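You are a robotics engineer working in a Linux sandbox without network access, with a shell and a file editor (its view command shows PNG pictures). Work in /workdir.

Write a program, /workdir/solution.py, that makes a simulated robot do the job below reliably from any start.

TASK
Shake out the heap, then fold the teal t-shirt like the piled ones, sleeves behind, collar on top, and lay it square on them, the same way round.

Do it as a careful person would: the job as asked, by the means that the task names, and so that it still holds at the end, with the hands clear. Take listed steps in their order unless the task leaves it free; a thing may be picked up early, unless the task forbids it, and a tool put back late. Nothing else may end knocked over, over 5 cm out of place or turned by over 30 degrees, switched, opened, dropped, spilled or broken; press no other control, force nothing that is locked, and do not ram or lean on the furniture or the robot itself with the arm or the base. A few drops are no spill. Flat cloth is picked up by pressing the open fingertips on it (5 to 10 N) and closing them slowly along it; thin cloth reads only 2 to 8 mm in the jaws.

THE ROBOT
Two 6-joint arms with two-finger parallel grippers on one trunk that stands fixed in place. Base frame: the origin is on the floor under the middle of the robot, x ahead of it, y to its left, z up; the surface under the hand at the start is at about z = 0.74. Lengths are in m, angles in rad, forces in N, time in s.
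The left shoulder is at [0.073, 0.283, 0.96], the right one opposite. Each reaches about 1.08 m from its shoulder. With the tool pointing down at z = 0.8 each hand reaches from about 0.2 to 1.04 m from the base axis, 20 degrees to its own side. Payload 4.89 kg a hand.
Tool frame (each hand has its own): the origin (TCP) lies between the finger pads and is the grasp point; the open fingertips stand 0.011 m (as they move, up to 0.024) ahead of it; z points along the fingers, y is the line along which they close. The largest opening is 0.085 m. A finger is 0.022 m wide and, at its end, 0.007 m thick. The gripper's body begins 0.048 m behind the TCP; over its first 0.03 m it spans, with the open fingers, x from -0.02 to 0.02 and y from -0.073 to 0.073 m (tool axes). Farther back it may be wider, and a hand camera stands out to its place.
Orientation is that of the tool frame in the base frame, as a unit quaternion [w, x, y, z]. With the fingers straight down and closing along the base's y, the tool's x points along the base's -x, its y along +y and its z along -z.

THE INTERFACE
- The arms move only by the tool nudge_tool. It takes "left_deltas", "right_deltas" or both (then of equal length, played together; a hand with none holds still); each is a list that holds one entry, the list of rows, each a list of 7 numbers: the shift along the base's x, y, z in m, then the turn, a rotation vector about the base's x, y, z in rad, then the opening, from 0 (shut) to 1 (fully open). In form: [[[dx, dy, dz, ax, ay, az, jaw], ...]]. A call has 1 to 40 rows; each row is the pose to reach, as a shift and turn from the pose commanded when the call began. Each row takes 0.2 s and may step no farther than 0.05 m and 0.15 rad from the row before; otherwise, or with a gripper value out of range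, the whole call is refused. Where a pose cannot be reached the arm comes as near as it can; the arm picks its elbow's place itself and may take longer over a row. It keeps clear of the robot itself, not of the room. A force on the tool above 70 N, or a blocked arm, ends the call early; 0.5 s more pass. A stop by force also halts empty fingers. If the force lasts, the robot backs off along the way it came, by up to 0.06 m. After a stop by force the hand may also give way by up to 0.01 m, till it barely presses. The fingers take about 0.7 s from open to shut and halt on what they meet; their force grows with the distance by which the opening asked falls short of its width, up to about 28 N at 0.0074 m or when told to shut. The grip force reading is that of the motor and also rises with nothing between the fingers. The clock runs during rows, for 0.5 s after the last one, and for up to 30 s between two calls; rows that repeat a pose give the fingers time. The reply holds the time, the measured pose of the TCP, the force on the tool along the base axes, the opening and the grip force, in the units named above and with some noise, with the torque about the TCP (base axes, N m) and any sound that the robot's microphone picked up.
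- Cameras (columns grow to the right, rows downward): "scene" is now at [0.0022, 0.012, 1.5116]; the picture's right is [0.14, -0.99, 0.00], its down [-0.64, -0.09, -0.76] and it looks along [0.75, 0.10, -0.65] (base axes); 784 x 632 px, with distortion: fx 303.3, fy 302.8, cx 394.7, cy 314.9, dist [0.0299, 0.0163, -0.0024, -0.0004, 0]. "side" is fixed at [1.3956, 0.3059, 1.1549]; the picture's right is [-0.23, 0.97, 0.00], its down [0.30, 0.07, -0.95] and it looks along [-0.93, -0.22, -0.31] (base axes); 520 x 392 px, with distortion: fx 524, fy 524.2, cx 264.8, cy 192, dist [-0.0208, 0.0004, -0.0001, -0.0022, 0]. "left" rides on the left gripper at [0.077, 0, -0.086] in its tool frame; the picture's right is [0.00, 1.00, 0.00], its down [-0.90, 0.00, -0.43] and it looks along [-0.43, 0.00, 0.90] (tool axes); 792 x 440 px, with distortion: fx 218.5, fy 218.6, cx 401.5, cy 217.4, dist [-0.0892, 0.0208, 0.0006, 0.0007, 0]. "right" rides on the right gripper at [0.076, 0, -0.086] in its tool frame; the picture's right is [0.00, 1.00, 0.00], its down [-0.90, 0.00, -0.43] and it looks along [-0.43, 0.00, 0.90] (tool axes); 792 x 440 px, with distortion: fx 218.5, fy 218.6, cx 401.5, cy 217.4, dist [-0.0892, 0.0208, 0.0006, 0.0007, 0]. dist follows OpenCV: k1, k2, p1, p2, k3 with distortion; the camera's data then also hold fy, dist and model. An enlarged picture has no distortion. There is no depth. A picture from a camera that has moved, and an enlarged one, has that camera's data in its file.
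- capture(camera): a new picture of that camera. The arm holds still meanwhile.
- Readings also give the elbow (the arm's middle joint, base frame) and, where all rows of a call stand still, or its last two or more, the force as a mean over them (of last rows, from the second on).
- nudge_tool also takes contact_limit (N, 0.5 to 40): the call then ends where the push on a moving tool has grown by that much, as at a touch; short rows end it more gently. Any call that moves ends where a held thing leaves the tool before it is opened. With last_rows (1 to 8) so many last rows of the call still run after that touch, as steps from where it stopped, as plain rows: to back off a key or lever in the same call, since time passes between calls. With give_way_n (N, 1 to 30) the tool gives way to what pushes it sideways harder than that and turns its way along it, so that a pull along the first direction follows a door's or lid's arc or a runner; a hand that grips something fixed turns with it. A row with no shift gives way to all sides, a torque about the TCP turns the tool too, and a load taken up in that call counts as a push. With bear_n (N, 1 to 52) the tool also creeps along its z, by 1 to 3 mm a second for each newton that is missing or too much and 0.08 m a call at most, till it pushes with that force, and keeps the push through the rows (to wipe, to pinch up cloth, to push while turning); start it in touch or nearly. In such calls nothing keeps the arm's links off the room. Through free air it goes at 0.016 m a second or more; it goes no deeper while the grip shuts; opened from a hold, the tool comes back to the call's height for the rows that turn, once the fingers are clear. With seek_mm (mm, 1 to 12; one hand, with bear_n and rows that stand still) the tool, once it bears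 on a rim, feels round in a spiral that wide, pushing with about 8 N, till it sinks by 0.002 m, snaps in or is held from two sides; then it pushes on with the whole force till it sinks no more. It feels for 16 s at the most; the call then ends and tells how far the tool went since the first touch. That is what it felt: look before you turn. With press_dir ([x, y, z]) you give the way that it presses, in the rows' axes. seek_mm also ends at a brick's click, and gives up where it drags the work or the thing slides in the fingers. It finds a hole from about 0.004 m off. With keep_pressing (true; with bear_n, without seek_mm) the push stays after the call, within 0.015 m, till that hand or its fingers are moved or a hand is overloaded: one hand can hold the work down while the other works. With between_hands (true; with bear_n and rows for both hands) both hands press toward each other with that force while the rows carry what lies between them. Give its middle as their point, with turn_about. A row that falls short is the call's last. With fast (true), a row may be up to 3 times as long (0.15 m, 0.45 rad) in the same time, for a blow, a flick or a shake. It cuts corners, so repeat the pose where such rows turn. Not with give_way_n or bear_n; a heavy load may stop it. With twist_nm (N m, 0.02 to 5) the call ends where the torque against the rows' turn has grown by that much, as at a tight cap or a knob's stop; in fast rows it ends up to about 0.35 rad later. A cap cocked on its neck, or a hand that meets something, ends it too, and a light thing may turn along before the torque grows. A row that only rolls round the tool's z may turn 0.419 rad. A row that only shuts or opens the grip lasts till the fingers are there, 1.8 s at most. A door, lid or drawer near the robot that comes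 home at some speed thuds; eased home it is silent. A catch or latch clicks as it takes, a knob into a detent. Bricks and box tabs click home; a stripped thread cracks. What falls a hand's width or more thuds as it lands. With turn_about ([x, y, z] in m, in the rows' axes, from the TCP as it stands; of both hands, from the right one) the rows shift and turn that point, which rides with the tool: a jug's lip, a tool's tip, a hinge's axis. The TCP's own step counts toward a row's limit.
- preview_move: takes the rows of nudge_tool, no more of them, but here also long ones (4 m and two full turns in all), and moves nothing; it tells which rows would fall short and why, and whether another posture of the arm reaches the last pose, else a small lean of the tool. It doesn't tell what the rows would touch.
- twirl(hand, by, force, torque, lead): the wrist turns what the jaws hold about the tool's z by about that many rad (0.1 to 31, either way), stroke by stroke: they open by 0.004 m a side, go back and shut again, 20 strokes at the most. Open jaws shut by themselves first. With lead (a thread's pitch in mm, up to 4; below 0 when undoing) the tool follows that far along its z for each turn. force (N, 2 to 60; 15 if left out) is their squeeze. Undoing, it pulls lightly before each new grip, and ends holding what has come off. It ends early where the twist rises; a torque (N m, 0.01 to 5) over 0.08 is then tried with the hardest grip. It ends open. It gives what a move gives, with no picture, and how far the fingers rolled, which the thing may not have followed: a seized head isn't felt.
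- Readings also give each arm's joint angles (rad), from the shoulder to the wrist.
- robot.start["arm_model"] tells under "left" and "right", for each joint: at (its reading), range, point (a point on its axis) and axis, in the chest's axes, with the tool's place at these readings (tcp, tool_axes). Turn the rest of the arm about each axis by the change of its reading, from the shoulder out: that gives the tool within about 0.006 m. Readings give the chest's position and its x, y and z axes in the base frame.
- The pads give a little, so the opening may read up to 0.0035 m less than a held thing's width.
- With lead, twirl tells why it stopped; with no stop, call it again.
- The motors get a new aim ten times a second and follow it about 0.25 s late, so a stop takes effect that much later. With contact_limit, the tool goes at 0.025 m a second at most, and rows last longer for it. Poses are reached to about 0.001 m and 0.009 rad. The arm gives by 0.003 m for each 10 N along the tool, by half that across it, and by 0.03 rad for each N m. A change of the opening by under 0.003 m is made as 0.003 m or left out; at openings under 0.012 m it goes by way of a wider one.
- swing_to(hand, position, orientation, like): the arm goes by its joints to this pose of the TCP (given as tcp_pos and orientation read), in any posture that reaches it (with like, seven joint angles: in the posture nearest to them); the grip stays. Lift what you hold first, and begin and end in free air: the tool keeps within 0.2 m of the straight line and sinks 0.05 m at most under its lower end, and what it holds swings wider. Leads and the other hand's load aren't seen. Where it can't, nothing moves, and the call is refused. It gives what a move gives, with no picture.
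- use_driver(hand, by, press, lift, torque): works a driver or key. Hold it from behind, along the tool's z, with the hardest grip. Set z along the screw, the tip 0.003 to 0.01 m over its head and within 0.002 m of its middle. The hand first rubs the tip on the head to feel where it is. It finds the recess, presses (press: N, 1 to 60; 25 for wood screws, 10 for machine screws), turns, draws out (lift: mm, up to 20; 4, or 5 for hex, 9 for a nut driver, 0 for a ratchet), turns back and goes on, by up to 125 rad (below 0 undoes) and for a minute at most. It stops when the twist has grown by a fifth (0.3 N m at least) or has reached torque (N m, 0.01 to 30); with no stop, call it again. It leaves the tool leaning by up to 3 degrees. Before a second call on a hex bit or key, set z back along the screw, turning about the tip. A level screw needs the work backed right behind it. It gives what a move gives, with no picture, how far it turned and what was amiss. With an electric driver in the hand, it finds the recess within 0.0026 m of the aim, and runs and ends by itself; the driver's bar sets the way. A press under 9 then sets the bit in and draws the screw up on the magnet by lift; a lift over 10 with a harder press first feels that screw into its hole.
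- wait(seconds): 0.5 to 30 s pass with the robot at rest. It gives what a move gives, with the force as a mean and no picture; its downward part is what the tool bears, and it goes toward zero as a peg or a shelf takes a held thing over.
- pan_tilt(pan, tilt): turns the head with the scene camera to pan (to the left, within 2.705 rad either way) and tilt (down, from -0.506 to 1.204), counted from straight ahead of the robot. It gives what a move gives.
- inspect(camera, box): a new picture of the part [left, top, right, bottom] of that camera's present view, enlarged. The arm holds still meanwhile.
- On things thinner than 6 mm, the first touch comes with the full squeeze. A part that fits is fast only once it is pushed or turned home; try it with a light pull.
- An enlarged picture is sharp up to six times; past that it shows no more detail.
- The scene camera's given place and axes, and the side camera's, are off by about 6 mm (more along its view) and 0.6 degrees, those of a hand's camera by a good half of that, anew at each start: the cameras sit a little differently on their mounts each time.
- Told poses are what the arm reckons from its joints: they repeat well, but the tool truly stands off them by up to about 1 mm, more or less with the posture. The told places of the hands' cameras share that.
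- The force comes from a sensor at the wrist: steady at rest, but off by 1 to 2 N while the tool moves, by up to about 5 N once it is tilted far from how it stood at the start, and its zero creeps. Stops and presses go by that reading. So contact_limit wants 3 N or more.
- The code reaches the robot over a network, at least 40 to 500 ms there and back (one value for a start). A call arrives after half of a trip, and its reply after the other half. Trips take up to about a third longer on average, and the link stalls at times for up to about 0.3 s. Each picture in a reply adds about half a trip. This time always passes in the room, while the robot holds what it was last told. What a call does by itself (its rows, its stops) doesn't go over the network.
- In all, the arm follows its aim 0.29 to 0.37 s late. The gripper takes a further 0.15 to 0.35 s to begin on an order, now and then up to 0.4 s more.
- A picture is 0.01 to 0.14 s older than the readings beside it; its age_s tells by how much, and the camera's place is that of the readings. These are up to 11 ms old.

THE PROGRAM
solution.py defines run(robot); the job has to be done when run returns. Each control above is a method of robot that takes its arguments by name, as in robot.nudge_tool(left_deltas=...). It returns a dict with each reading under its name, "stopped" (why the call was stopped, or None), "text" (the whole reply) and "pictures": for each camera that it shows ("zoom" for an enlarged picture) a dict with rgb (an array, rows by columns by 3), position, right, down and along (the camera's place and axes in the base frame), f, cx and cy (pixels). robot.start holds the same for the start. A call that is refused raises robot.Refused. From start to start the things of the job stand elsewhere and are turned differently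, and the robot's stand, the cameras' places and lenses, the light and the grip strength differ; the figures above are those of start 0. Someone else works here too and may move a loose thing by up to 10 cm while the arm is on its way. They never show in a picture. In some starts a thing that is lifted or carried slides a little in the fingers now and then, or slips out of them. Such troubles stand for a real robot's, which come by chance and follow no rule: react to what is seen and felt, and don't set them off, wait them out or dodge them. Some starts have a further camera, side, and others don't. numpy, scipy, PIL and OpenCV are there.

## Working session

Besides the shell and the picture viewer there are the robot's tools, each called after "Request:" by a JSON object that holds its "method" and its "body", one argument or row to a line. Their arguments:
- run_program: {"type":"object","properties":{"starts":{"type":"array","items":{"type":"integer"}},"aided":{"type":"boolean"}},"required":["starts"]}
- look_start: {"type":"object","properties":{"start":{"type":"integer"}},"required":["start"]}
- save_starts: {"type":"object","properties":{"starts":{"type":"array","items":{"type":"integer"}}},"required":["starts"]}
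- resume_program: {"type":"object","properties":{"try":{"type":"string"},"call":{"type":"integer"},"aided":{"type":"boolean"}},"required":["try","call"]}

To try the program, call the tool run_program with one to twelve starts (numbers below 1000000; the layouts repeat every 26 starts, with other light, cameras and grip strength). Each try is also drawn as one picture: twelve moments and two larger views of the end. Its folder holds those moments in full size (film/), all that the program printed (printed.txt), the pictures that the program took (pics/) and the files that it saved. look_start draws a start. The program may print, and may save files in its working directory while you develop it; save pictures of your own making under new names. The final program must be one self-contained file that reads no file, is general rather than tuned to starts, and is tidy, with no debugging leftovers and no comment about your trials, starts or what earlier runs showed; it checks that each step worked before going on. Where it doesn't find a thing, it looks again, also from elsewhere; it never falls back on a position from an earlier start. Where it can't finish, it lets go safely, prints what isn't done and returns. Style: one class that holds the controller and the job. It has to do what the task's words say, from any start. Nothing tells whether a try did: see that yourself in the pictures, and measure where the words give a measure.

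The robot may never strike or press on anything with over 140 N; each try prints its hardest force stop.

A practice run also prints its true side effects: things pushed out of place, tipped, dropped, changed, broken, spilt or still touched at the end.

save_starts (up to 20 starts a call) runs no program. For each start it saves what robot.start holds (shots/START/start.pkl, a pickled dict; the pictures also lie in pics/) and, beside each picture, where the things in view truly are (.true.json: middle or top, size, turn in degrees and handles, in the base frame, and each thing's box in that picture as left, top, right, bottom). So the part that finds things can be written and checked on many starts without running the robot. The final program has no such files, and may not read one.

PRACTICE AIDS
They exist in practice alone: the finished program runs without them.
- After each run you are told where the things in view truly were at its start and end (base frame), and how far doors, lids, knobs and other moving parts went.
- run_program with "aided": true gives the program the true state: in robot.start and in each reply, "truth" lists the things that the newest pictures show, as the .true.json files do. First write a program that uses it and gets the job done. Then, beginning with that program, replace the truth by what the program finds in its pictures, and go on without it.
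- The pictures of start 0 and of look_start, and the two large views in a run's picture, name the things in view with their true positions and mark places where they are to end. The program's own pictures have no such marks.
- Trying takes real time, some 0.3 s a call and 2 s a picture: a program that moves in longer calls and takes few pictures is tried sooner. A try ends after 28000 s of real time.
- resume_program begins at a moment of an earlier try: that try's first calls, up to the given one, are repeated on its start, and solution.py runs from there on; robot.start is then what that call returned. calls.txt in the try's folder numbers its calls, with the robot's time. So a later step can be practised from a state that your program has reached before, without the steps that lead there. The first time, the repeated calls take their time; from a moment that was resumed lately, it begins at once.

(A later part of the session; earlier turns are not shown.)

Request:
{"method": "run_program", "body": {
  "starts": [9,35,0,2,5,6,10,11,13,17,20,23],
  "aided": true
}}

```text
start 9: the program ran to its end; ended at 188 s after 84 calls; force stops 0; side effects: none; picture: runs/008_start9/film.png
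truly, at the start (base frame, m): teal t-shirt middle [0.876, -0.23, 0.775], its own corners (two of the hem, then the upper outer ends) [[0.802, -0.201, 0.742], [0.883, -0.206, 0.741], [0.862, -0.329, 0.741], [0.842, -0.142, 0.743]], the middle of its top edge [0.948, -0.308, 0.742], 18% lying open; folded teal t-shirt middle [0.693, -0.492, 0.771], turned -102.0 degrees; folded teal t-shirt middle [0.702, -0.495, 0.75], turned -105.0 degrees
truly, at the end (base frame, m): teal t-shirt middle [0.686, -0.483, 0.794], its own corners (two of the hem, then the upper outer ends) [[0.799, -0.481, 0.786], [0.738, -0.574, 0.783], [0.736, -0.566, 0.803], [0.73, -0.512, 0.795]], the middle of its top edge [0.809, -0.487, 0.794], 30% lying open; folded teal t-shirt middle [0.692, -0.492, 0.771], turned -102.0 degrees; folded teal t-shirt middle [0.702, -0.495, 0.75], turned -105.0 degrees
The t-shirt is shaken out, folded and lies on the pile.

start 35: the program ran to its end; ended at 272 s after 132 calls; force stops 0; side effects: none; picture: runs/008_start35/film.png
truly, at the start (base frame, m): teal t-shirt middle [0.876, -0.23, 0.775], its own corners (two of the hem, then the upper outer ends) [[0.802, -0.201, 0.742], [0.883, -0.206, 0.741], [0.862, -0.329, 0.741], [0.842, -0.142, 0.743]], the middle of its top edge [0.948, -0.308, 0.742], 18% lying open; folded teal t-shirt middle [0.693, -0.492, 0.771], turned -102.0 degrees; folded teal t-shirt middle [0.702, -0.495, 0.75], turned -105.0 degrees
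truly, at the end (base frame, m): teal t-shirt middle [0.786, -0.119, 0.745], its own corners (two of the hem, then the upper outer ends) [[0.844, 0.143, 0.747], [0.587, 0.094, 0.742], [0.57, -0.271, 0.741], [0.923, -0.239, 0.75]], the middle of its top edge [0.838, -0.326, 0.742], 87% lying open; folded teal t-shirt middle [0.692, -0.492, 0.771], turned -102.0 degrees; folded teal t-shirt middle [0.702, -0.495, 0.75], turned -105.0 degrees
Not done: the t-shirt does not lie folded on the pile (a hand could not reach its place).

start 0: the program ran to its end; ended at 287 s after 138 calls; force stops 0; side effects: none; picture: runs/008_start0/film.png
truly, at the start (base frame, m): teal t-shirt middle [0.842, 0.139, 0.775], its own corners (two of the hem, then the upper outer ends) [[0.767, 0.169, 0.742], [0.849, 0.164, 0.741], [0.829, 0.04, 0.741], [0.807, 0.227, 0.743]], the middle of its top edge [0.915, 0.062, 0.742], 18% lying open; folded teal t-shirt middle [0.67, -0.169, 0.771], turned -85.0 degrees; folded teal t-shirt middle [0.683, -0.161, 0.75], turned -88.0 degrees
truly, at the end (base frame, m): teal t-shirt middle [0.812, 0.26, 0.753], its own corners (two of the hem, then the upper outer ends) [[0.71, 0.117, 0.742], [0.849, 0.009, 0.754], [0.76, 0.259, 0.741], [0.864, 0.452, 0.752]], the middle of its top edge [0.755, 0.4, 0.759], 41% lying open; folded teal t-shirt middle [0.67, -0.169, 0.771], turned -85.0 degrees; folded teal t-shirt middle [0.683, -0.161, 0.75], turned -88.0 degrees
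Not done: the t-shirt does not lie folded on the pile (the time is up).

start 2: the program ran to its end; ended at 250 s after 118 calls; force stops 0; side effects: none; picture: runs/008_start2/film.png
truly, at the start (base frame, m): teal t-shirt middle [0.704, 0.087, 0.775], its own corners (two of the hem, then the upper outer ends) [[0.626, 0.106, 0.742], [0.708, 0.112, 0.741], [0.703, -0.013, 0.741], [0.658, 0.17, 0.743]], the middle of its top edge [0.786, 0.019, 0.742], 18% lying open; folded teal t-shirt middle [0.472, -0.213, 0.771], turned -97.0 degrees; folded teal t-shirt middle [0.482, -0.216, 0.75], turned -100.0 degrees
truly, at the end (base frame, m): teal t-shirt middle [0.735, 0.134, 0.748], its own corners (two of the hem, then the upper outer ends) [[0.822, -0.125, 0.743], [0.595, 0.111, 0.757], [0.802, 0.359, 0.767], [0.556, 0.005, 0.745]], the middle of its top edge [0.664, 0.268, 0.742], 55% lying open; folded teal t-shirt middle [0.472, -0.213, 0.771], turned -97.0 degrees; folded teal t-shirt middle [0.482, -0.216, 0.75], turned -100.0 degrees
Not done: the t-shirt does not lie folded on the pile (the time is up).

start 5: the program ran to its end; ended at 173 s after 89 calls; force stops 0; side effects: none; picture: runs/008_start5/film.png
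truly, at the start (base frame, m): teal t-shirt middle [0.584, 0.431, 0.775], its own corners (two of the hem, then the upper outer ends) [[0.504, 0.435, 0.742], [0.582, 0.457, 0.741], [0.604, 0.334, 0.741], [0.522, 0.503, 0.743]], the middle of its top edge [0.678, 0.382, 0.742], 18% lying open; folded teal t-shirt middle [0.411, 0.134, 0.771], turned -94.0 degrees; folded teal t-shirt middle [0.42, 0.133, 0.75], turned -96.0 degrees
truly, at the end (base frame, m): teal t-shirt middle [0.423, 0.138, 0.789], its own corners (two of the hem, then the upper outer ends) [[0.537, 0.228, 0.784], [0.51, 0.009, 0.766], [0.49, 0.086, 0.787], [0.497, 0.151, 0.787]], the middle of its top edge [0.545, 0.142, 0.77], 34% lying open; folded teal t-shirt middle [0.41, 0.134, 0.771], turned -94.0 degrees; folded teal t-shirt middle [0.42, 0.133, 0.75], turned -96.0 degrees
The t-shirt is shaken out, folded and lies on the pile.

start 6: the program ran to its end; ended at 253 s after 103 calls; force stops 0; side effects: none; picture: runs/008_start6/film.png
truly, at the start (base frame, m): teal t-shirt middle [0.858, 0.183, 0.775], its own corners (two of the hem, then the upper outer ends) [[0.806, 0.244, 0.742], [0.876, 0.201, 0.741], [0.8, 0.102, 0.741], [0.869, 0.277, 0.743]], the middle of its top edge [0.886, 0.08, 0.742], 18% lying open; folded teal t-shirt middle [0.53, 0.075, 0.771], turned -132.0 degrees; folded teal t-shirt middle [0.541, 0.073, 0.75], turned -135.0 degrees
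truly, at the end (base frame, m): teal t-shirt middle [0.863, 0.01, 0.748], its own corners (two of the hem, then the upper outer ends) [[0.934, 0.264, 0.742], [0.717, 0.258, 0.743], [0.751, -0.135, 0.742], [1.064, -0.103, 0.745]], the middle of its top edge [0.873, -0.204, 0.742], 72% lying open
Not done: the t-shirt does not lie folded on the pile (the time is up).

start 10: the program ran to its end; ended at 166 s after 89 calls; force stops 0; side effects: none; picture: runs/008_start10/film.png
truly, at the start (base frame, m): teal t-shirt middle [0.677, 0.144, 0.775], its own corners (two of the hem, then the upper outer ends) [[0.598, 0.158, 0.742], [0.679, 0.17, 0.741], [0.685, 0.045, 0.741], [0.625, 0.223, 0.743]], the middle of its top edge [0.764, 0.084, 0.742], 18% lying open; folded teal t-shirt middle [0.663, -0.155, 0.771], turned -95.0 degrees; folded teal t-shirt middle [0.672, -0.156, 0.75], turned -97.0 degrees
truly, at the end (base frame, m): teal t-shirt middle [0.663, -0.16, 0.784], its own corners (two of the hem, then the upper outer ends) [[0.785, -0.04, 0.767], [0.772, -0.294, 0.756], [0.714, -0.156, 0.787], [0.737, -0.036, 0.762]], the middle of its top edge [0.781, -0.197, 0.788], 35% lying open; folded teal t-shirt middle [0.663, -0.155, 0.771], turned -95.0 degrees; folded teal t-shirt middle [0.672, -0.156, 0.75], turned -97.0 degrees
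The t-shirt is shaken out, folded and lies on the pile.

start 11: the program ran to its end; ended at 252 s after 111 calls; force stops 0; side effects: none; picture: runs/008_start11/film.png
truly, at the start (base frame, m): teal t-shirt middle [0.862, 0.183, 0.775], its own corners (two of the hem, then the upper outer ends) [[0.809, 0.243, 0.742], [0.879, 0.202, 0.741], [0.806, 0.1, 0.741], [0.87, 0.278, 0.743]], the middle of its top edge [0.893, 0.081, 0.742], 18% lying open; folded teal t-shirt middle [0.56, 0.055, 0.771], turned -131.0 degrees; folded teal t-shirt middle [0.573, 0.052, 0.75], turned -133.0 degrees
truly, at the end (base frame, m): teal t-shirt middle [1.009, 0.038, 0.751], its own corners (two of the hem, then the upper outer ends) [[1.052, -0.268, 0.744], [0.882, -0.002, 0.756], [1.047, 0.286, 0.742], [0.886, 0.013, 0.741]], the middle of its top edge [1.002, 0.213, 0.754], 36% lying open
Not done: the t-shirt does not lie folded on the pile (the time is up).

start 13: the program ran to its end; ended at 267 s after 130 calls; force stops 0; side effects: none; picture: runs/008_start13/film.png
truly, at the start (base frame, m): teal t-shirt middle [0.698, 0.087, 0.775], its own corners (two of the hem, then the upper outer ends) [[0.619, 0.101, 0.742], [0.7, 0.113, 0.741], [0.706, -0.012, 0.741], [0.646, 0.166, 0.743]], the middle of its top edge [0.786, 0.027, 0.742], 18% lying open; folded teal t-shirt middle [0.511, -0.201, 0.771], turned -96.0 degrees; folded teal t-shirt middle [0.52, -0.203, 0.75], turned -98.0 degrees
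truly, at the end (base frame, m): teal t-shirt middle [0.765, 0.12, 0.755], its own corners (two of the hem, then the upper outer ends) [[0.807, 0.27, 0.752], [0.812, 0.271, 0.763], [0.598, 0.068, 0.741], [0.744, 0.06, 0.741]], the middle of its top edge [0.784, -0.029, 0.759], 37% lying open; folded teal t-shirt middle [0.511, -0.201, 0.771], turned -96.0 degrees; folded teal t-shirt middle [0.52, -0.203, 0.75], turned -98.0 degrees
Not done: the t-shirt does not lie folded on the pile (the time is up).

start 17: the program ran to its end; ended at 247 s after 162 calls; force stops 0; side effects: none; picture: runs/008_start17/film.png
truly, at the start (base frame, m): teal t-shirt middle [0.851, 0.168, 0.775], its own corners (two of the hem, then the upper outer ends) [[0.789, 0.22, 0.742], [0.865, 0.189, 0.741], [0.806, 0.078, 0.741], [0.846, 0.263, 0.743]], the middle of its top edge [0.895, 0.071, 0.742], 18% lying open; folded teal t-shirt middle [0.567, 0.131, 0.771], turned -137.0 degrees; folded teal t-shirt middle [0.575, 0.126, 0.75], turned -139.0 degrees
truly, at the end (base frame, m): teal t-shirt middle [0.817, 0.168, 0.747], its own corners (two of the hem, then the upper outer ends) [[0.816, 0.423, 0.742], [0.73, 0.397, 0.745], [0.86, 0.039, 0.745], [0.852, 0.065, 0.741]], the middle of its top edge [0.838, -0.052, 0.742], 60% lying open; folded teal t-shirt middle [0.567, 0.131, 0.771], turned -137.0 degrees; folded teal t-shirt middle [0.575, 0.126, 0.75], turned -139.0 degrees
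Not done: the t-shirt does not lie folded on the pile (the pile is not in sight).

start 20: the program ran to its end; ended at 180 s after 84 calls; force stops 0; side effects: none; picture: runs/008_start20/film.png
truly, at the start (base frame, m): teal t-shirt middle [0.74, -0.085, 0.775], its own corners (two of the hem, then the upper outer ends) [[0.664, -0.061, 0.742], [0.746, -0.06, 0.741], [0.734, -0.185, 0.741], [0.699, 0.0, 0.743]], the middle of its top edge [0.819, -0.157, 0.742], 18% lying open; folded teal t-shirt middle [0.564, -0.357, 0.771], turned -82.0 degrees; folded teal t-shirt middle [0.576, -0.346, 0.75], turned -85.0 degrees
truly, at the end (base frame, m): teal t-shirt middle [0.558, -0.354, 0.792], its own corners (two of the hem, then the upper outer ends) [[0.655, -0.244, 0.783], [0.666, -0.454, 0.755], [0.62, -0.326, 0.788], [0.609, -0.262, 0.792]], the middle of its top edge [0.678, -0.348, 0.785], 31% lying open; folded teal t-shirt middle [0.564, -0.357, 0.771], turned -82.0 degrees; folded teal t-shirt middle [0.576, -0.346, 0.75], turned -85.0 degrees
The t-shirt is shaken out, folded and lies on the pile.

start 23: the program ran to its end; ended at 285 s after 116 calls; force stops 0; side effects: none; picture: runs/008_start23/film.png
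truly, at the start (base frame, m): teal t-shirt middle [0.72, -0.407, 0.775], its own corners (two of the hem, then the upper outer ends) [[0.753, -0.334, 0.742], [0.744, -0.416, 0.741], [0.621, -0.389, 0.741], [0.81, -0.377, 0.743]], the middle of its top edge [0.638, -0.476, 0.742], 18% lying open; folded teal t-shirt middle [0.425, -0.207, 0.771], turned -177.0 degrees; folded teal t-shirt middle [0.431, -0.217, 0.75], turned -180.0 degrees
truly, at the end (base frame, m): teal t-shirt middle [0.783, -0.314, 0.747], its own corners (two of the hem, then the upper outer ends) [[0.862, -0.593, 0.745], [0.757, -0.3, 0.741], [0.953, -0.06, 0.743], [0.54, -0.401, 0.748]], the middle of its top edge [0.686, -0.153, 0.742], 64% lying open; folded teal t-shirt middle [0.425, -0.207, 0.771], turned -177.0 degrees; folded teal t-shirt middle [0.431, -0.217, 0.75], turned -180.0 degrees
Not done: the t-shirt does not lie folded on the pile (the time is up).
```

```bash
cd /workdir; for s in 9 35 0 2 5 6 10 11 13 17 20 23; do echo "== $s $(head -1 runs/008_start$s/log.txt)"; ls runs/008_start$s/d*.pkl | sed 's/.*\/d//; s/.pkl//' | tr '\n' ' '; echo; grep -h "trouble" runs/008_start$s/log.txt | cut -c1-200; done; cat tools/show.py tools/t_strip.py tools/t_pack.py tools/big.py
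```

```text
== 9 {}
01_pile 02_heap 03_line 04_line 05_fit-dg 06_fit-sp 07_strip-side 08_strip-side 09_pile 10_end 11_end 
== 35 {'WIPE': 0.03}
01_pile 02_heap 03_line 04_line 05_fit-dg 06_fit-sp 07_strip-side 08_pile 09_end 10_end 11_line 12_line 13_fit-dg 14_fit-spA 
 ('trouble', RuntimeError('a hand could not reach its place'))
 ('trouble', RuntimeError('a hand could not reach its place'))
 ('trouble', RuntimeError('a hand could not reach its place'))
 ('trouble', RuntimeError('a hand could not reach its place'))
== 0 {'PULL': 0.03}
01_pile 02_heap 03_line 04_line 05_fit-dg 06_fit-sp 07_fit-spA 08_strip-side 09_strip-sideA 10_pile 11_end 12_end 13_line 14_line 15_line 16_line 17_fit 18_line 
== 2 {'FLING': 0.2, 'HALF_TAUT': 0.016}
01_pile 02_heap 03_line 04_line 05_fit-dg 06_fit-sp 07_strip-side 08_pile 09_end 10_end 11_line 12_fit 13_line 14_line 15_line 
 ('trouble', RuntimeError('stopped in row 10 (right hand): the held thing left the tool; the commanded pose is now the measured one'))
== 5 {'WIPE': 0.03, 'INSET': 0.02}
01_pile 02_heap 03_line 04_line 05_fit-dg 06_fit-sp 07_fit-spA 08_strip-side 09_strip-sideA 10_pile 11_end 12_end 
== 6 {}
01_pile 02_heap 03_line 04_line 05_fit-dg 06_fit-sp 07_fit-sp 08_fit-sp 09_line 10_fit-dg 11_line 12_line 13_fit-dg 
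== 10 {'PULL': 0.03, 'INSET': 0.02, 'HALF_TAUT': 0.016}
01_pile 02_heap 03_line 04_line 05_fit-dg 06_fit-sp 07_fit-sp 08_strip-side 09_strip-side 10_pile 11_end 12_end 
== 11 {'FLING': 0.2, 'INSET': 0.005}
01_pile 02_heap 03_line 04_line 05_fit-dg 06_line 07_line 08_fit-dg 09_line 10_fit-dg 11_line 12_fit-dg 13_fit 14_line 
 ('trouble', RuntimeError('stopped in row 5 (left hand): the held thing left the tool; the commanded pose is now the measured one'))
 ('trouble', RuntimeError('the left hand holds no cloth'))
== 13 {'WIPE': 0.03, 'HALF_INSET': 0.012}
01_pile 02_heap 03_line 04_line 05_fit-dg 06_fit-sp 07_strip-side 08_pile 09_end 10_end 11_line 12_fit 13_line 14_fit 15_line 
 ('trouble', RuntimeError('the right hand holds no cloth'))
 ('trouble', RuntimeError('stopped in row 10 (left hand): the held thing left the tool; the commanded pose is now the measured one'))
== 17 {'PULL': 0.03, 'HALF_INSET': 0.012}
01_pile 02_heap 03_line 04_line 05_fit-dg 06_fit-sp 07_line 08_fit-dg 09_fit-sp 10_fit-sp 11_fit-sp 12_strip-side 13_strip-side 14_strip 15_strip 
 ('trouble', RuntimeError('the pile is not in sight'))
 ('trouble', RuntimeError('the pile is not in sight'))
 ('trouble', RuntimeError('the pile is not in sight'))
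== 20 {'FLING': 0.2, 'WIPE': 0.03, 'PULL': 0.0}
01_pile 02_heap 03_line 04_line 05_fit-dg 06_fit-sp 07_fit-spA 08_strip-side 09_pile 10_end 11_end 
 ('trouble', RuntimeError('a hand could not reach its place'))
== 23 {'HALF_TAUT': 0.016}
01_pile 02_heap 03_line 04_line 05_fit 06_line 07_fit-dg 08_line 09_fit-dg 10_fit-sp 11_line 12_fit-dg 13_line 14_fit-dg 15_line 
 ('trouble', RuntimeError('the right hand holds no cloth'))
from offline import *
# show.py RUN starts... : top views of all dumped stages
run=sys.argv[1]; rows=[]
for s in sys.argv[2:]:
    ims=[]
    for f in sorted(glob.glob(f'/workdir/runs/{run}_start{s}/d*.pkl')):
        n=f.split('_')[-1][:-4]
        if n in os.environ.get('SKIP','survey pile heap line').split(): continue
        b,d=load(f); un=lambda m:None if m is None else np.unpackbits(m)[:GRID[0]*GRID[1]].reshape(GRID)>0
        ims.append(draw(b,d['z'],un(d['mask']),un(d['motif']),d['pts'],d['lines'],d['truth'],label=f"{s} {os.path.basename(f)[:-4]} t{d['state']['clock']:.0f}",half=0.33 if n not in('end','pile','packet') else 0.165,scale=0.88 if n not in('end','pile','packet') else 1.76))
    if ims: rows.append(ims)
sheet(rows)
from offline import *
import re
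# t_strip.py globs... : the strip's edges from where the hands let go, and true corners in the strip's axes
for f in [f for g in sys.argv[1:] for f in sorted(glob.glob(g))]:
    b,d=load(f); un=lambda m:np.unpackbits(m)[:GRID[0]*GRID[1]].reshape(GRID)>0
    s=b.as_strip(un(d['mask']),un(d['motif']))
    if not s: continue
    rows=[(float(m[0]),np.array(eval(m[1])),float(m[2]),np.array(eval(m[3]))) for m in re.findall(r"t=([\d.]+) l (\[.*?\]) w([\d.]+) F.*?r (\[.*?\])",open(os.path.dirname(f)+'/log.txt').read())]
    r=[r for r in rows if r[0]<d['state']['clock'] and r[2]<0.012][-1]
    loc=lambda p:(np.array(p)[...,:2]-s['mark'])@s['axes'].T
    H=loc([r[1],r[3]]); H=H[np.argsort(-H[:,0])]; n=int(np.sign(H[:,1].mean())); e=lambda k:np.polyval(s['edges'][k],H[:,0])
    T=[t for t in d['truth'] if t['name']=='teal t-shirt'][0]; mm=lambda a:np.round(np.array(a)*1000).astype(int).tolist()
    own=loc(T['own_corners'])*[1,n]
    print(f.split('runs/')[1][:-4].replace('start',''),'near',mm(n*e(n)),'far',mm(-n*e(-n)),'behind',mm(n*(e(n)-H[:,1])),'far from hands',mm(n*(H[:,1]-e(-n))),'span',mm(norm(H[0]-H[1])),'ends',mm([s['collar'],s['hem']]),'hem',mm(sorted(own[:2,1])),'slv',mm(own[2:]),'neck',mm(loc(T['neck'])*[1,n]),'top',mm(T['top_z']-.74))
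from offline import *
# t_pack.py globs... : packet measures in the true pile's axes
ims=[]
for f in [f for g in sys.argv[1:] for f in sorted(glob.glob(g))]:
    b,d=load(f)
    if not d.get('pile') or not d['truth']: continue
    P=[t for t in d['truth'] if t['name'].startswith('folded')]; S=[t for t in d['truth'] if t['name']=='teal t-shirt']
    if not P or not S: continue
    P=max(P,key=lambda t:t['centre'][2]); S=S[0]; c=np.array(P['centre'][:2]); A=axes_at(np.radians(P['yaw']+90))
    loc=lambda p:(np.array(p)[...,:2]-c)@A.T
    cs=loc(S['corners']); cs=cs[np.argsort(cs[:,0])]; fold=cs[:2][np.argsort(cs[:2,1])]; op=cs[2:][np.argsort(cs[2:,1])]; own=loc(S['own_corners'])
    if np.abs(cs).max()>0.2: continue
    mm=lambda a:np.round(np.array(a)*1000).astype(int).tolist()
    print(f.split('runs/')[1][:-4].replace('start',''),'fold',mm(fold),'open',mm(op),'W',mm([np.ptp(fold[:,1]),np.ptp(op[:,1])]),'L',mm(np.ptp(cs[:,0])),'hem',mm(own[:2]),'slv',mm(own[2:]),'neck',mm(loc(S['neck'])),'top',mm(S['top_z']-0.781))
    ims.append(draw(b,0.795,lines=[c+np.array([[1,1],[1,-1],[-1,-1],[-1,1]])*[.122,.1075]@A],truth=d['truth'],centre=c,half=0.18,scale=2.2,label=f.split('runs/')[1][:-4].replace('start','')))
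    n=ims[-1].shape[0]; im=cv2.warpAffine(ims[-1],cv2.getRotationMatrix2D((n/2,n/2),-(P['yaw']+90),1),(n,n)); cv2.putText(im,f.split('runs/')[1][:-4].replace('start',''),(3,n-5),0,.5,(255,255,0),1); ims[-1]=im
sheet([ims])
from offline import *
# big.py files... : large top views
ims=[]
for f in sys.argv[1:]:
    if not os.path.exists(f): f=glob.glob('/workdir/runs/%s_start%s/d%02d_*.pkl'%(*f.split('/')[:2],int(f.split('/')[2])))[0]
    b,d=load(f); un=lambda m:None if m is None else np.unpackbits(m)[:GRID[0]*GRID[1]].reshape(GRID)>0
    m=un(d['mask']); ims.append(draw(b,d['z'],None,None,d['pts'],d['lines'],d['truth'],centre=b.cells[m].mean(0) if m is not None else None,label=f.split('runs/')[1][:-4].replace('start',''),half=0.33,scale=float(os.environ.get('S',1.8))))
sheet([ims])
```

```bash
cd /workdir/tools; python show.py 008 9 35 0 2 5 6; cp ../view/a.png ../view/b.png; python show.py 008 10 11 13 17 20 23; python t_strip.py '/workdir/runs/008*/d*strip*.pkl'
```

```text
(1392, 1856, 3)
(1624, 1856, 3)
008_0/d08_strip-side near [89, 90] far [108, 115] behind [12, 9] far from hands [185, 195] span 411 ends [172, -305] hem [-61, 44] slv [[58, -69], [59, 8]] neck [161, 12] top 25
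008_0/d09_strip-sideA near [97, 102] far [104, 102] behind [21, 10] far from hands [180, 195] span 423 ends [172, -307] hem [-63, 53] slv [[57, 43], [78, -29]] neck [163, -13] top 24
008_10/d08_strip-side near [94, 98] far [126, 116] behind [18, 22] far from hands [202, 193] span 412 ends [177, -289] hem [-59, 90] slv [[66, -59], [38, -20]] neck [163, -9] top 36
008_10/d09_strip-side near [85, 89] far [152, 136] behind [26, 32] far from hands [211, 194] span 411 ends [179, -291] hem [-98, 62] slv [[73, -72], [49, -63]] neck [167, -6] top 45
008_13/d07_strip-side near [79, 91] far [124, 122] behind [7, 14] far from hands [195, 199] span 412 ends [170, -302] hem [-93, 30] slv [[72, -78], [40, -23]] neck [160, -2] top 26
008_17/d12_strip-side near [96, 94] far [138, 123] behind [16, 19] far from hands [218, 199] span 412 ends [182, -295] hem [-69, 25] slv [[86, -30], [57, -10]] neck [176, 3] top 25
008_17/d13_strip-side near [90, 78] far [153, 126] behind [23, 18] far from hands [219, 186] span 422 ends [183, -297] hem [-68, 21] slv [[93, -39], [66, -36]] neck [178, 0] top 26
008_17/d14_strip near [89, 78] far [153, 126] behind [22, 18] far from hands [220, 186] span 422 ends [183, -297] hem [-68, 21] slv [[94, -39], [67, -36]] neck [179, 0] top 26
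008_17/d15_strip near [89, 77] far [153, 125] behind [22, 17] far from hands [220, 185] span 422 ends [183, -297] hem [-69, 21] slv [[93, -38], [66, -35]] neck [178, 1] top 26
008_2/d07_strip-side near [70, 80] far [146, 141] behind [12, 9] far from hands [205, 212] span 412 ends [167, -303] hem [-121, 10] slv [[75, -100], [37, -55]] neck [156, -16] top 34
008_20/d08_strip-side near [78, 86] far [121, 116] behind [8, 11] far from hands [191, 191] span 418 ends [173, -307] hem [-95, 57] slv [[78, -83], [56, -20]] neck [163, -9] top 34
008_35/d07_strip-side near [81, 96] far [121, 117] behind [9, 12] far from hands [194, 201] span 413 ends [172, -304] hem [-100, 10] slv [[48, 8], [86, -68]] neck [164, -7] top 28
008_5/d08_strip-side near [84, 92] far [111, 109] behind [-1, 7] far from hands [196, 194] span 412 ends [176, -306] hem [-65, 31] slv [[90, -56], [65, 23]] neck [175, 0] top 23
008_5/d09_strip-sideA near [87, 97] far [118, 129] behind [17, 24] far from hands [188, 202] span 429 ends [177, -305] hem [-94, 56] slv [[81, -2], [86, -50]] neck [178, 2] top 24
008_9/d07_strip-side near [90, 101] far [121, 114] behind [14, 17] far from hands [197, 198] span 414 ends [178, -299] hem [-98, 48] slv [[49, 15], [74, -63]] neck [167, -2] top 33
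008_9/d08_strip-side near [84, 85] far [137, 122] behind [17, 18] far from hands [204, 189] span 422 ends [179, -301] hem [-96, 12] slv [[63, -15], [88, -67]] neck [167, 3] top 29
```

View /workdir/view/b.png

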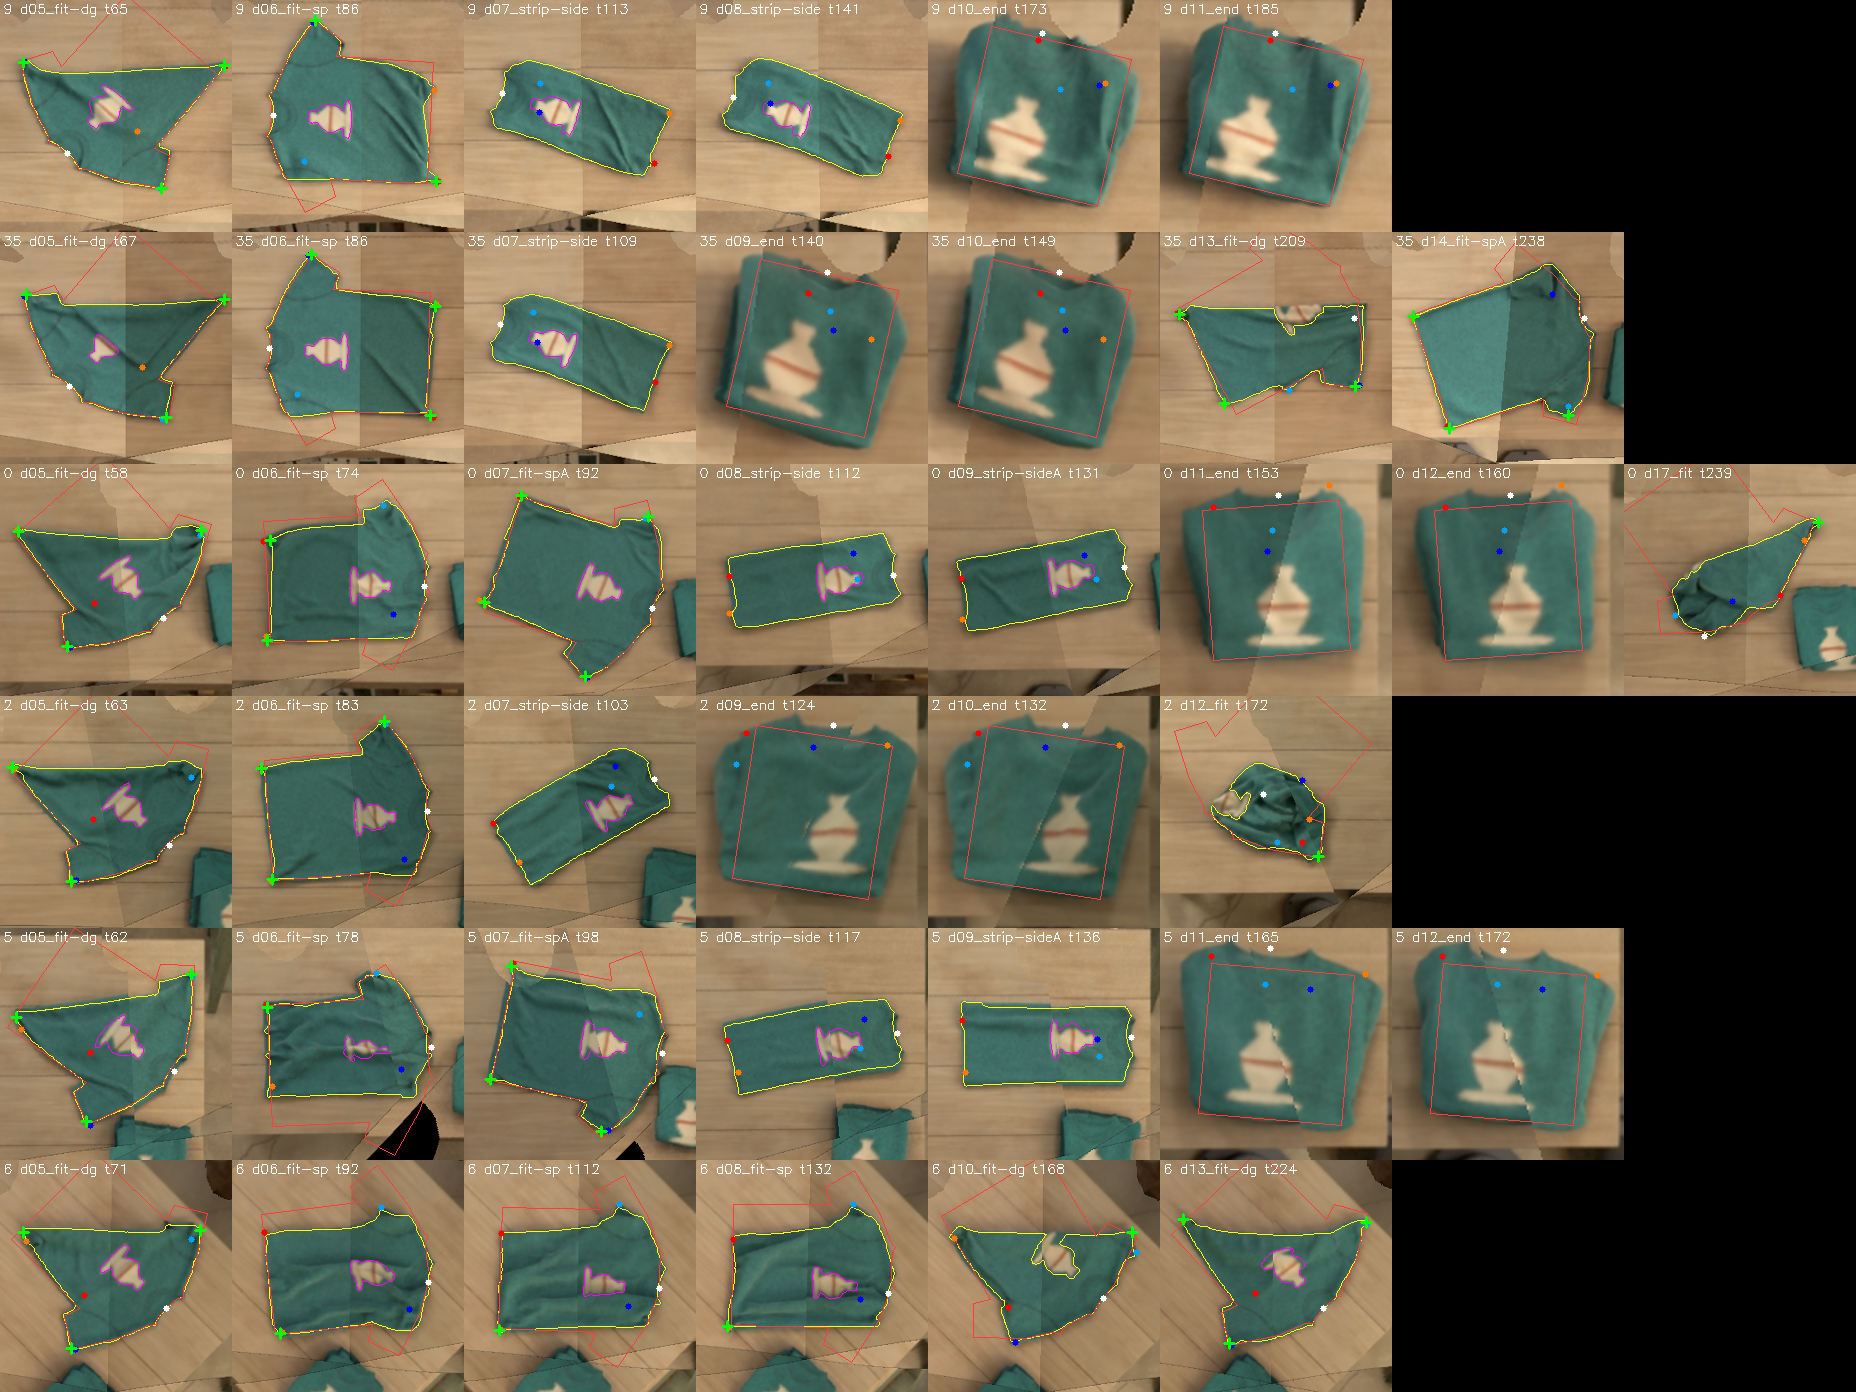

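View /workdir/view/a.png

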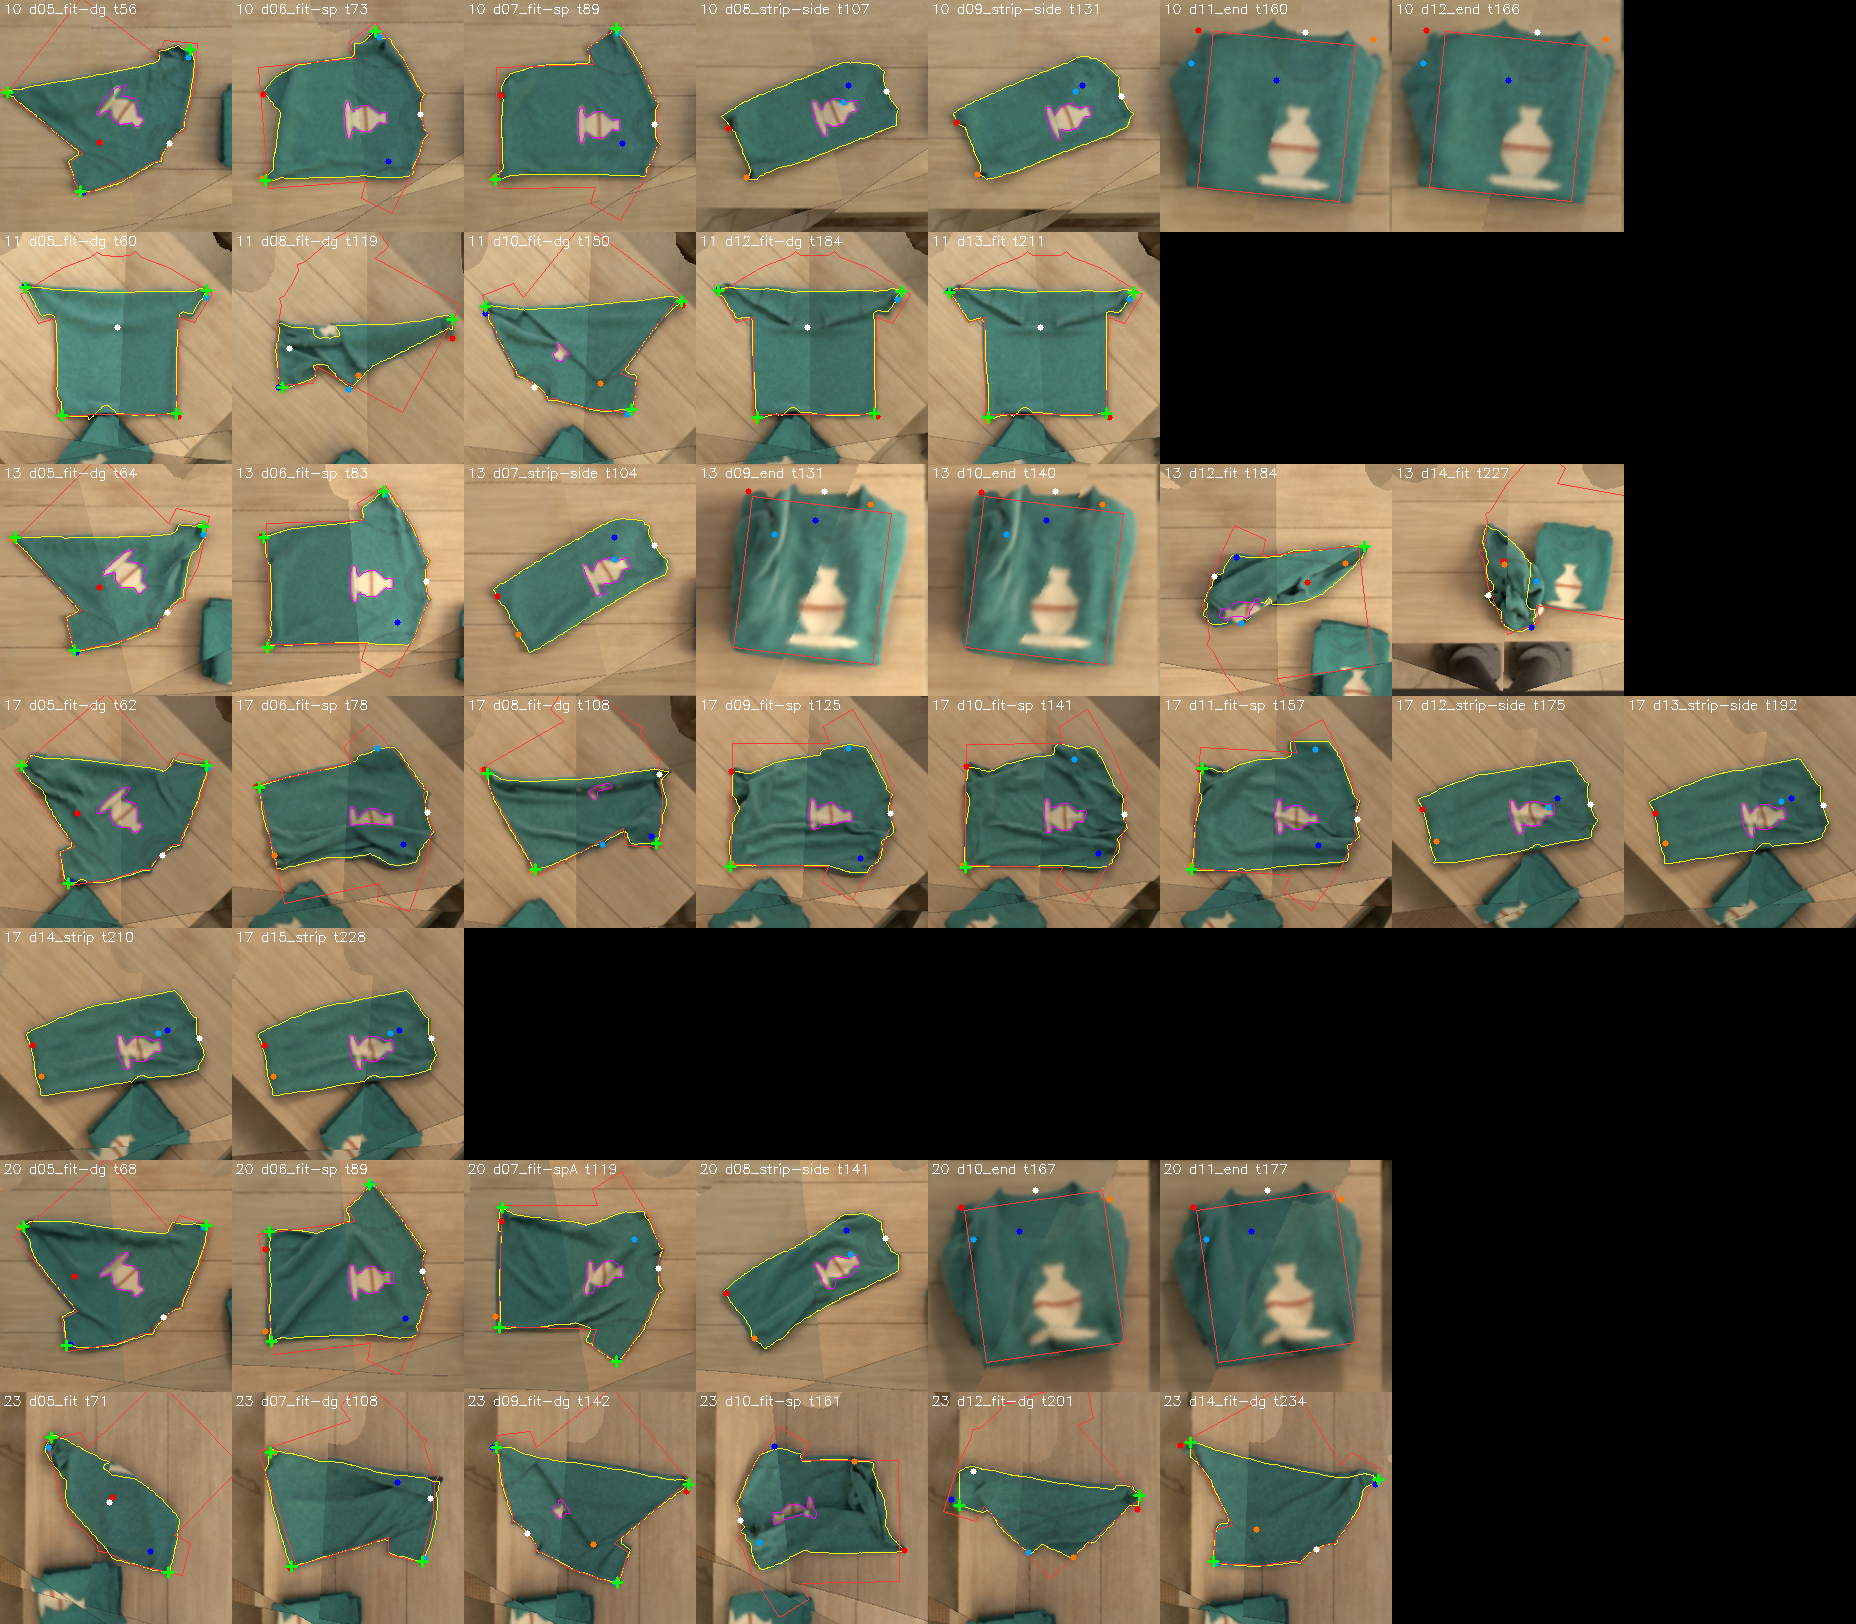

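```bash
cd /workdir/tools; python t_pack.py '/workdir/runs/008*/d*end.pkl'; grep -h -A3 "PAT" ../runs/008_start0/log.txt | cut -c1-220; grep -h "^end" ../runs/008_start*/log.txt
```

```text
008_0/d11_end fold [[-112, -113], [-109, 97]] open [[119, -111], [102, 122]] W [210, 232] L 231 hem [[108, 73], [124, -94]] slv [[38, 2], [67, -8]] neck [116, -20] top 32
008_0/d12_end fold [[-112, -113], [-109, 97]] open [[119, -111], [110, 112]] W [210, 223] L 231 hem [[108, 73], [124, -94]] slv [[38, 2], [67, -8]] neck [116, -20] top 32
008_10/d11_end fold [[-113, -118], [-108, 123]] open [[117, -139], [112, 120]] W [241, 260] L 230 hem [[112, 120], [121, -129]] slv [[51, 3], [64, 126]] neck [121, -32] top 24
008_10/d12_end fold [[-113, -118], [-108, 123]] open [[117, -139], [112, 125]] W [241, 265] L 230 hem [[112, 125], [121, -129]] slv [[51, 3], [63, 125]] neck [121, -32] top 24
008_13/d09_end fold [[-112, -110], [-110, 102]] open [[110, -125], [114, 109]] W [212, 234] L 226 hem [[115, 102], [115, -73]] slv [[84, 3], [59, 59]] neck [126, -6] top 59
008_13/d10_end fold [[-111, -110], [-110, 102]] open [[109, -120], [114, 109]] W [212, 229] L 225 hem [[114, 100], [115, -72]] slv [[84, 4], [59, 59]] neck [126, -5] top 58
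008_2/d09_end fold [[-108, -114], [-108, 109]] open [[110, -138], [100, 106]] W [223, 244] L 218 hem [[100, 105], [108, -97]] slv [[92, 8], [55, 113]] neck [126, -17] top 32
008_2/d10_end fold [[-108, -113], [-109, 109]] open [[110, -136], [100, 105]] W [222, 241] L 219 hem [[99, 105], [108, -97]] slv [[92, 8], [54, 114]] neck [126, -17] top 33
008_20/d10_end fold [[-109, -100], [-119, 99]] open [[92, -122], [106, 107]] W [198, 229] L 225 hem [[105, 99], [88, -110]] slv [[60, 23], [58, 89]] neck [114, -7] top 40
008_20/d11_end fold [[-109, -100], [-119, 99]] open [[92, -122], [107, 105]] W [198, 227] L 226 hem [[106, 99], [88, -110]] slv [[60, 23], [58, 88]] neck [114, -7] top 41
008_35/d09_end fold [[-117, -105], [-98, 106]] open [[78, -104], [116, 116]] W [210, 220] L 233 hem [[73, 22], [28, -80]] slv [[30, -24], [55, -15]] neck [108, 1] top 37
008_35/d10_end fold [[-117, -105], [-98, 106]] open [[80, -103], [116, 117]] W [210, 219] L 233 hem [[73, 22], [28, -80]] slv [[30, -24], [56, -15]] neck [108, 1] top 38
008_5/d11_end fold [[-100, -116], [-100, 109]] open [[100, -140], [108, 143]] W [226, 283] L 208 hem [[119, 102], [109, -118]] slv [[83, -42], [86, 23]] neck [137, 19] top 30
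008_5/d12_end fold [[-100, -116], [-100, 109]] open [[99, -139], [109, 135]] W [226, 274] L 209 hem [[120, 103], [108, -118]] slv [[83, -42], [86, 23]] neck [134, 17] top 33
008_9/d10_end fold [[-112, -99], [-104, 111]] open [[80, -112], [104, 127]] W [210, 239] L 216 hem [[102, 33], [62, -72]] slv [[58, -64], [41, -12]] neck [113, 30] top 38
008_9/d11_end fold [[-112, -99], [-105, 112]] open [[82, -110], [103, 125]] W [211, 236] L 215 hem [[102, 33], [62, -71]] slv [[58, -63], [41, -12]] neck [113, 29] top 38
(948, 1896, 3)
PAT
  [84] nudge n=17  cpu 0.0 real 41 t=157.4 l [0.715, -0.024, 0.902] w0.0601 F[0, 1, 0] | r [0.737, -0.319, 0.902] w0.0592 F[0, 0, 0]
  [85] nudge n=6  cpu 0.0 real 3 t=159.5 l [0.699, -0.051, 1.04] w0.0853 F[0, 0, 0] | r [0.634, -0.302, 1.04] w0.0853 F[0, 0, 0]
end {'shift': [0.004, -0.009], 'jut': [[0.025, 0.025], [0.005, 0.029]]}
end {'shift': [0.004, -0.009], 'jut': [[0.025, 0.028], [0.005, 0.03]]}
end {'shift': [0.004, -0.009], 'jut': [[0.025, 0.025], [0.005, 0.029]]}
end {'shift': [0.004, -0.001], 'jut': [[0.023, 0.029], [0.003, 0.037]]}
end {'shift': [0.004, -0.002], 'jut': [[0.021, 0.029], [0.003, 0.029]]}
end {'shift': [-0.002, -0.005], 'jut': [[0.029, 0.017], [0.005, 0.025]]}
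end {'shift': [-0.002, -0.005], 'jut': [[0.029, 0.017], [0.006, 0.021]]}
end {'shift': [0.01, 0.002], 'jut': [[0.025, 0.032], [0.004, 0.037]]}
end {'shift': [0.009, 0.003], 'jut': [[0.025, 0.032], [0.006, 0.034]]}
end {'shift': [-0.003, 0.006], 'jut': [[0.018, 0.03], [0.008, 0.026]]}
end {'shift': [-0.003, 0.005], 'jut': [[0.018, 0.028], [0.008, 0.026]]}
end {'shift': [0.008, 0.001], 'jut': [[0.009, 0.021], [0.013, 0.027]]}
end {'shift': [0.008, 0.001], 'jut': [[0.009, 0.02], [0.014, 0.021]]}
end {'shift': [0.011, -0.002], 'jut': [[0.031, 0.041], [0.003, 0.025]]}
end {'shift': [0.01, -0.003], 'jut': [[0.03, 0.037], [0.003, 0.024]]}
end {'shift': [0.006, 0.003], 'jut': [[0.014, 0.03], [0.005, 0.022]]}
end {'shift': [0.006, 0.003], 'jut': [[0.014, 0.025], [0.006, 0.021]]}
```

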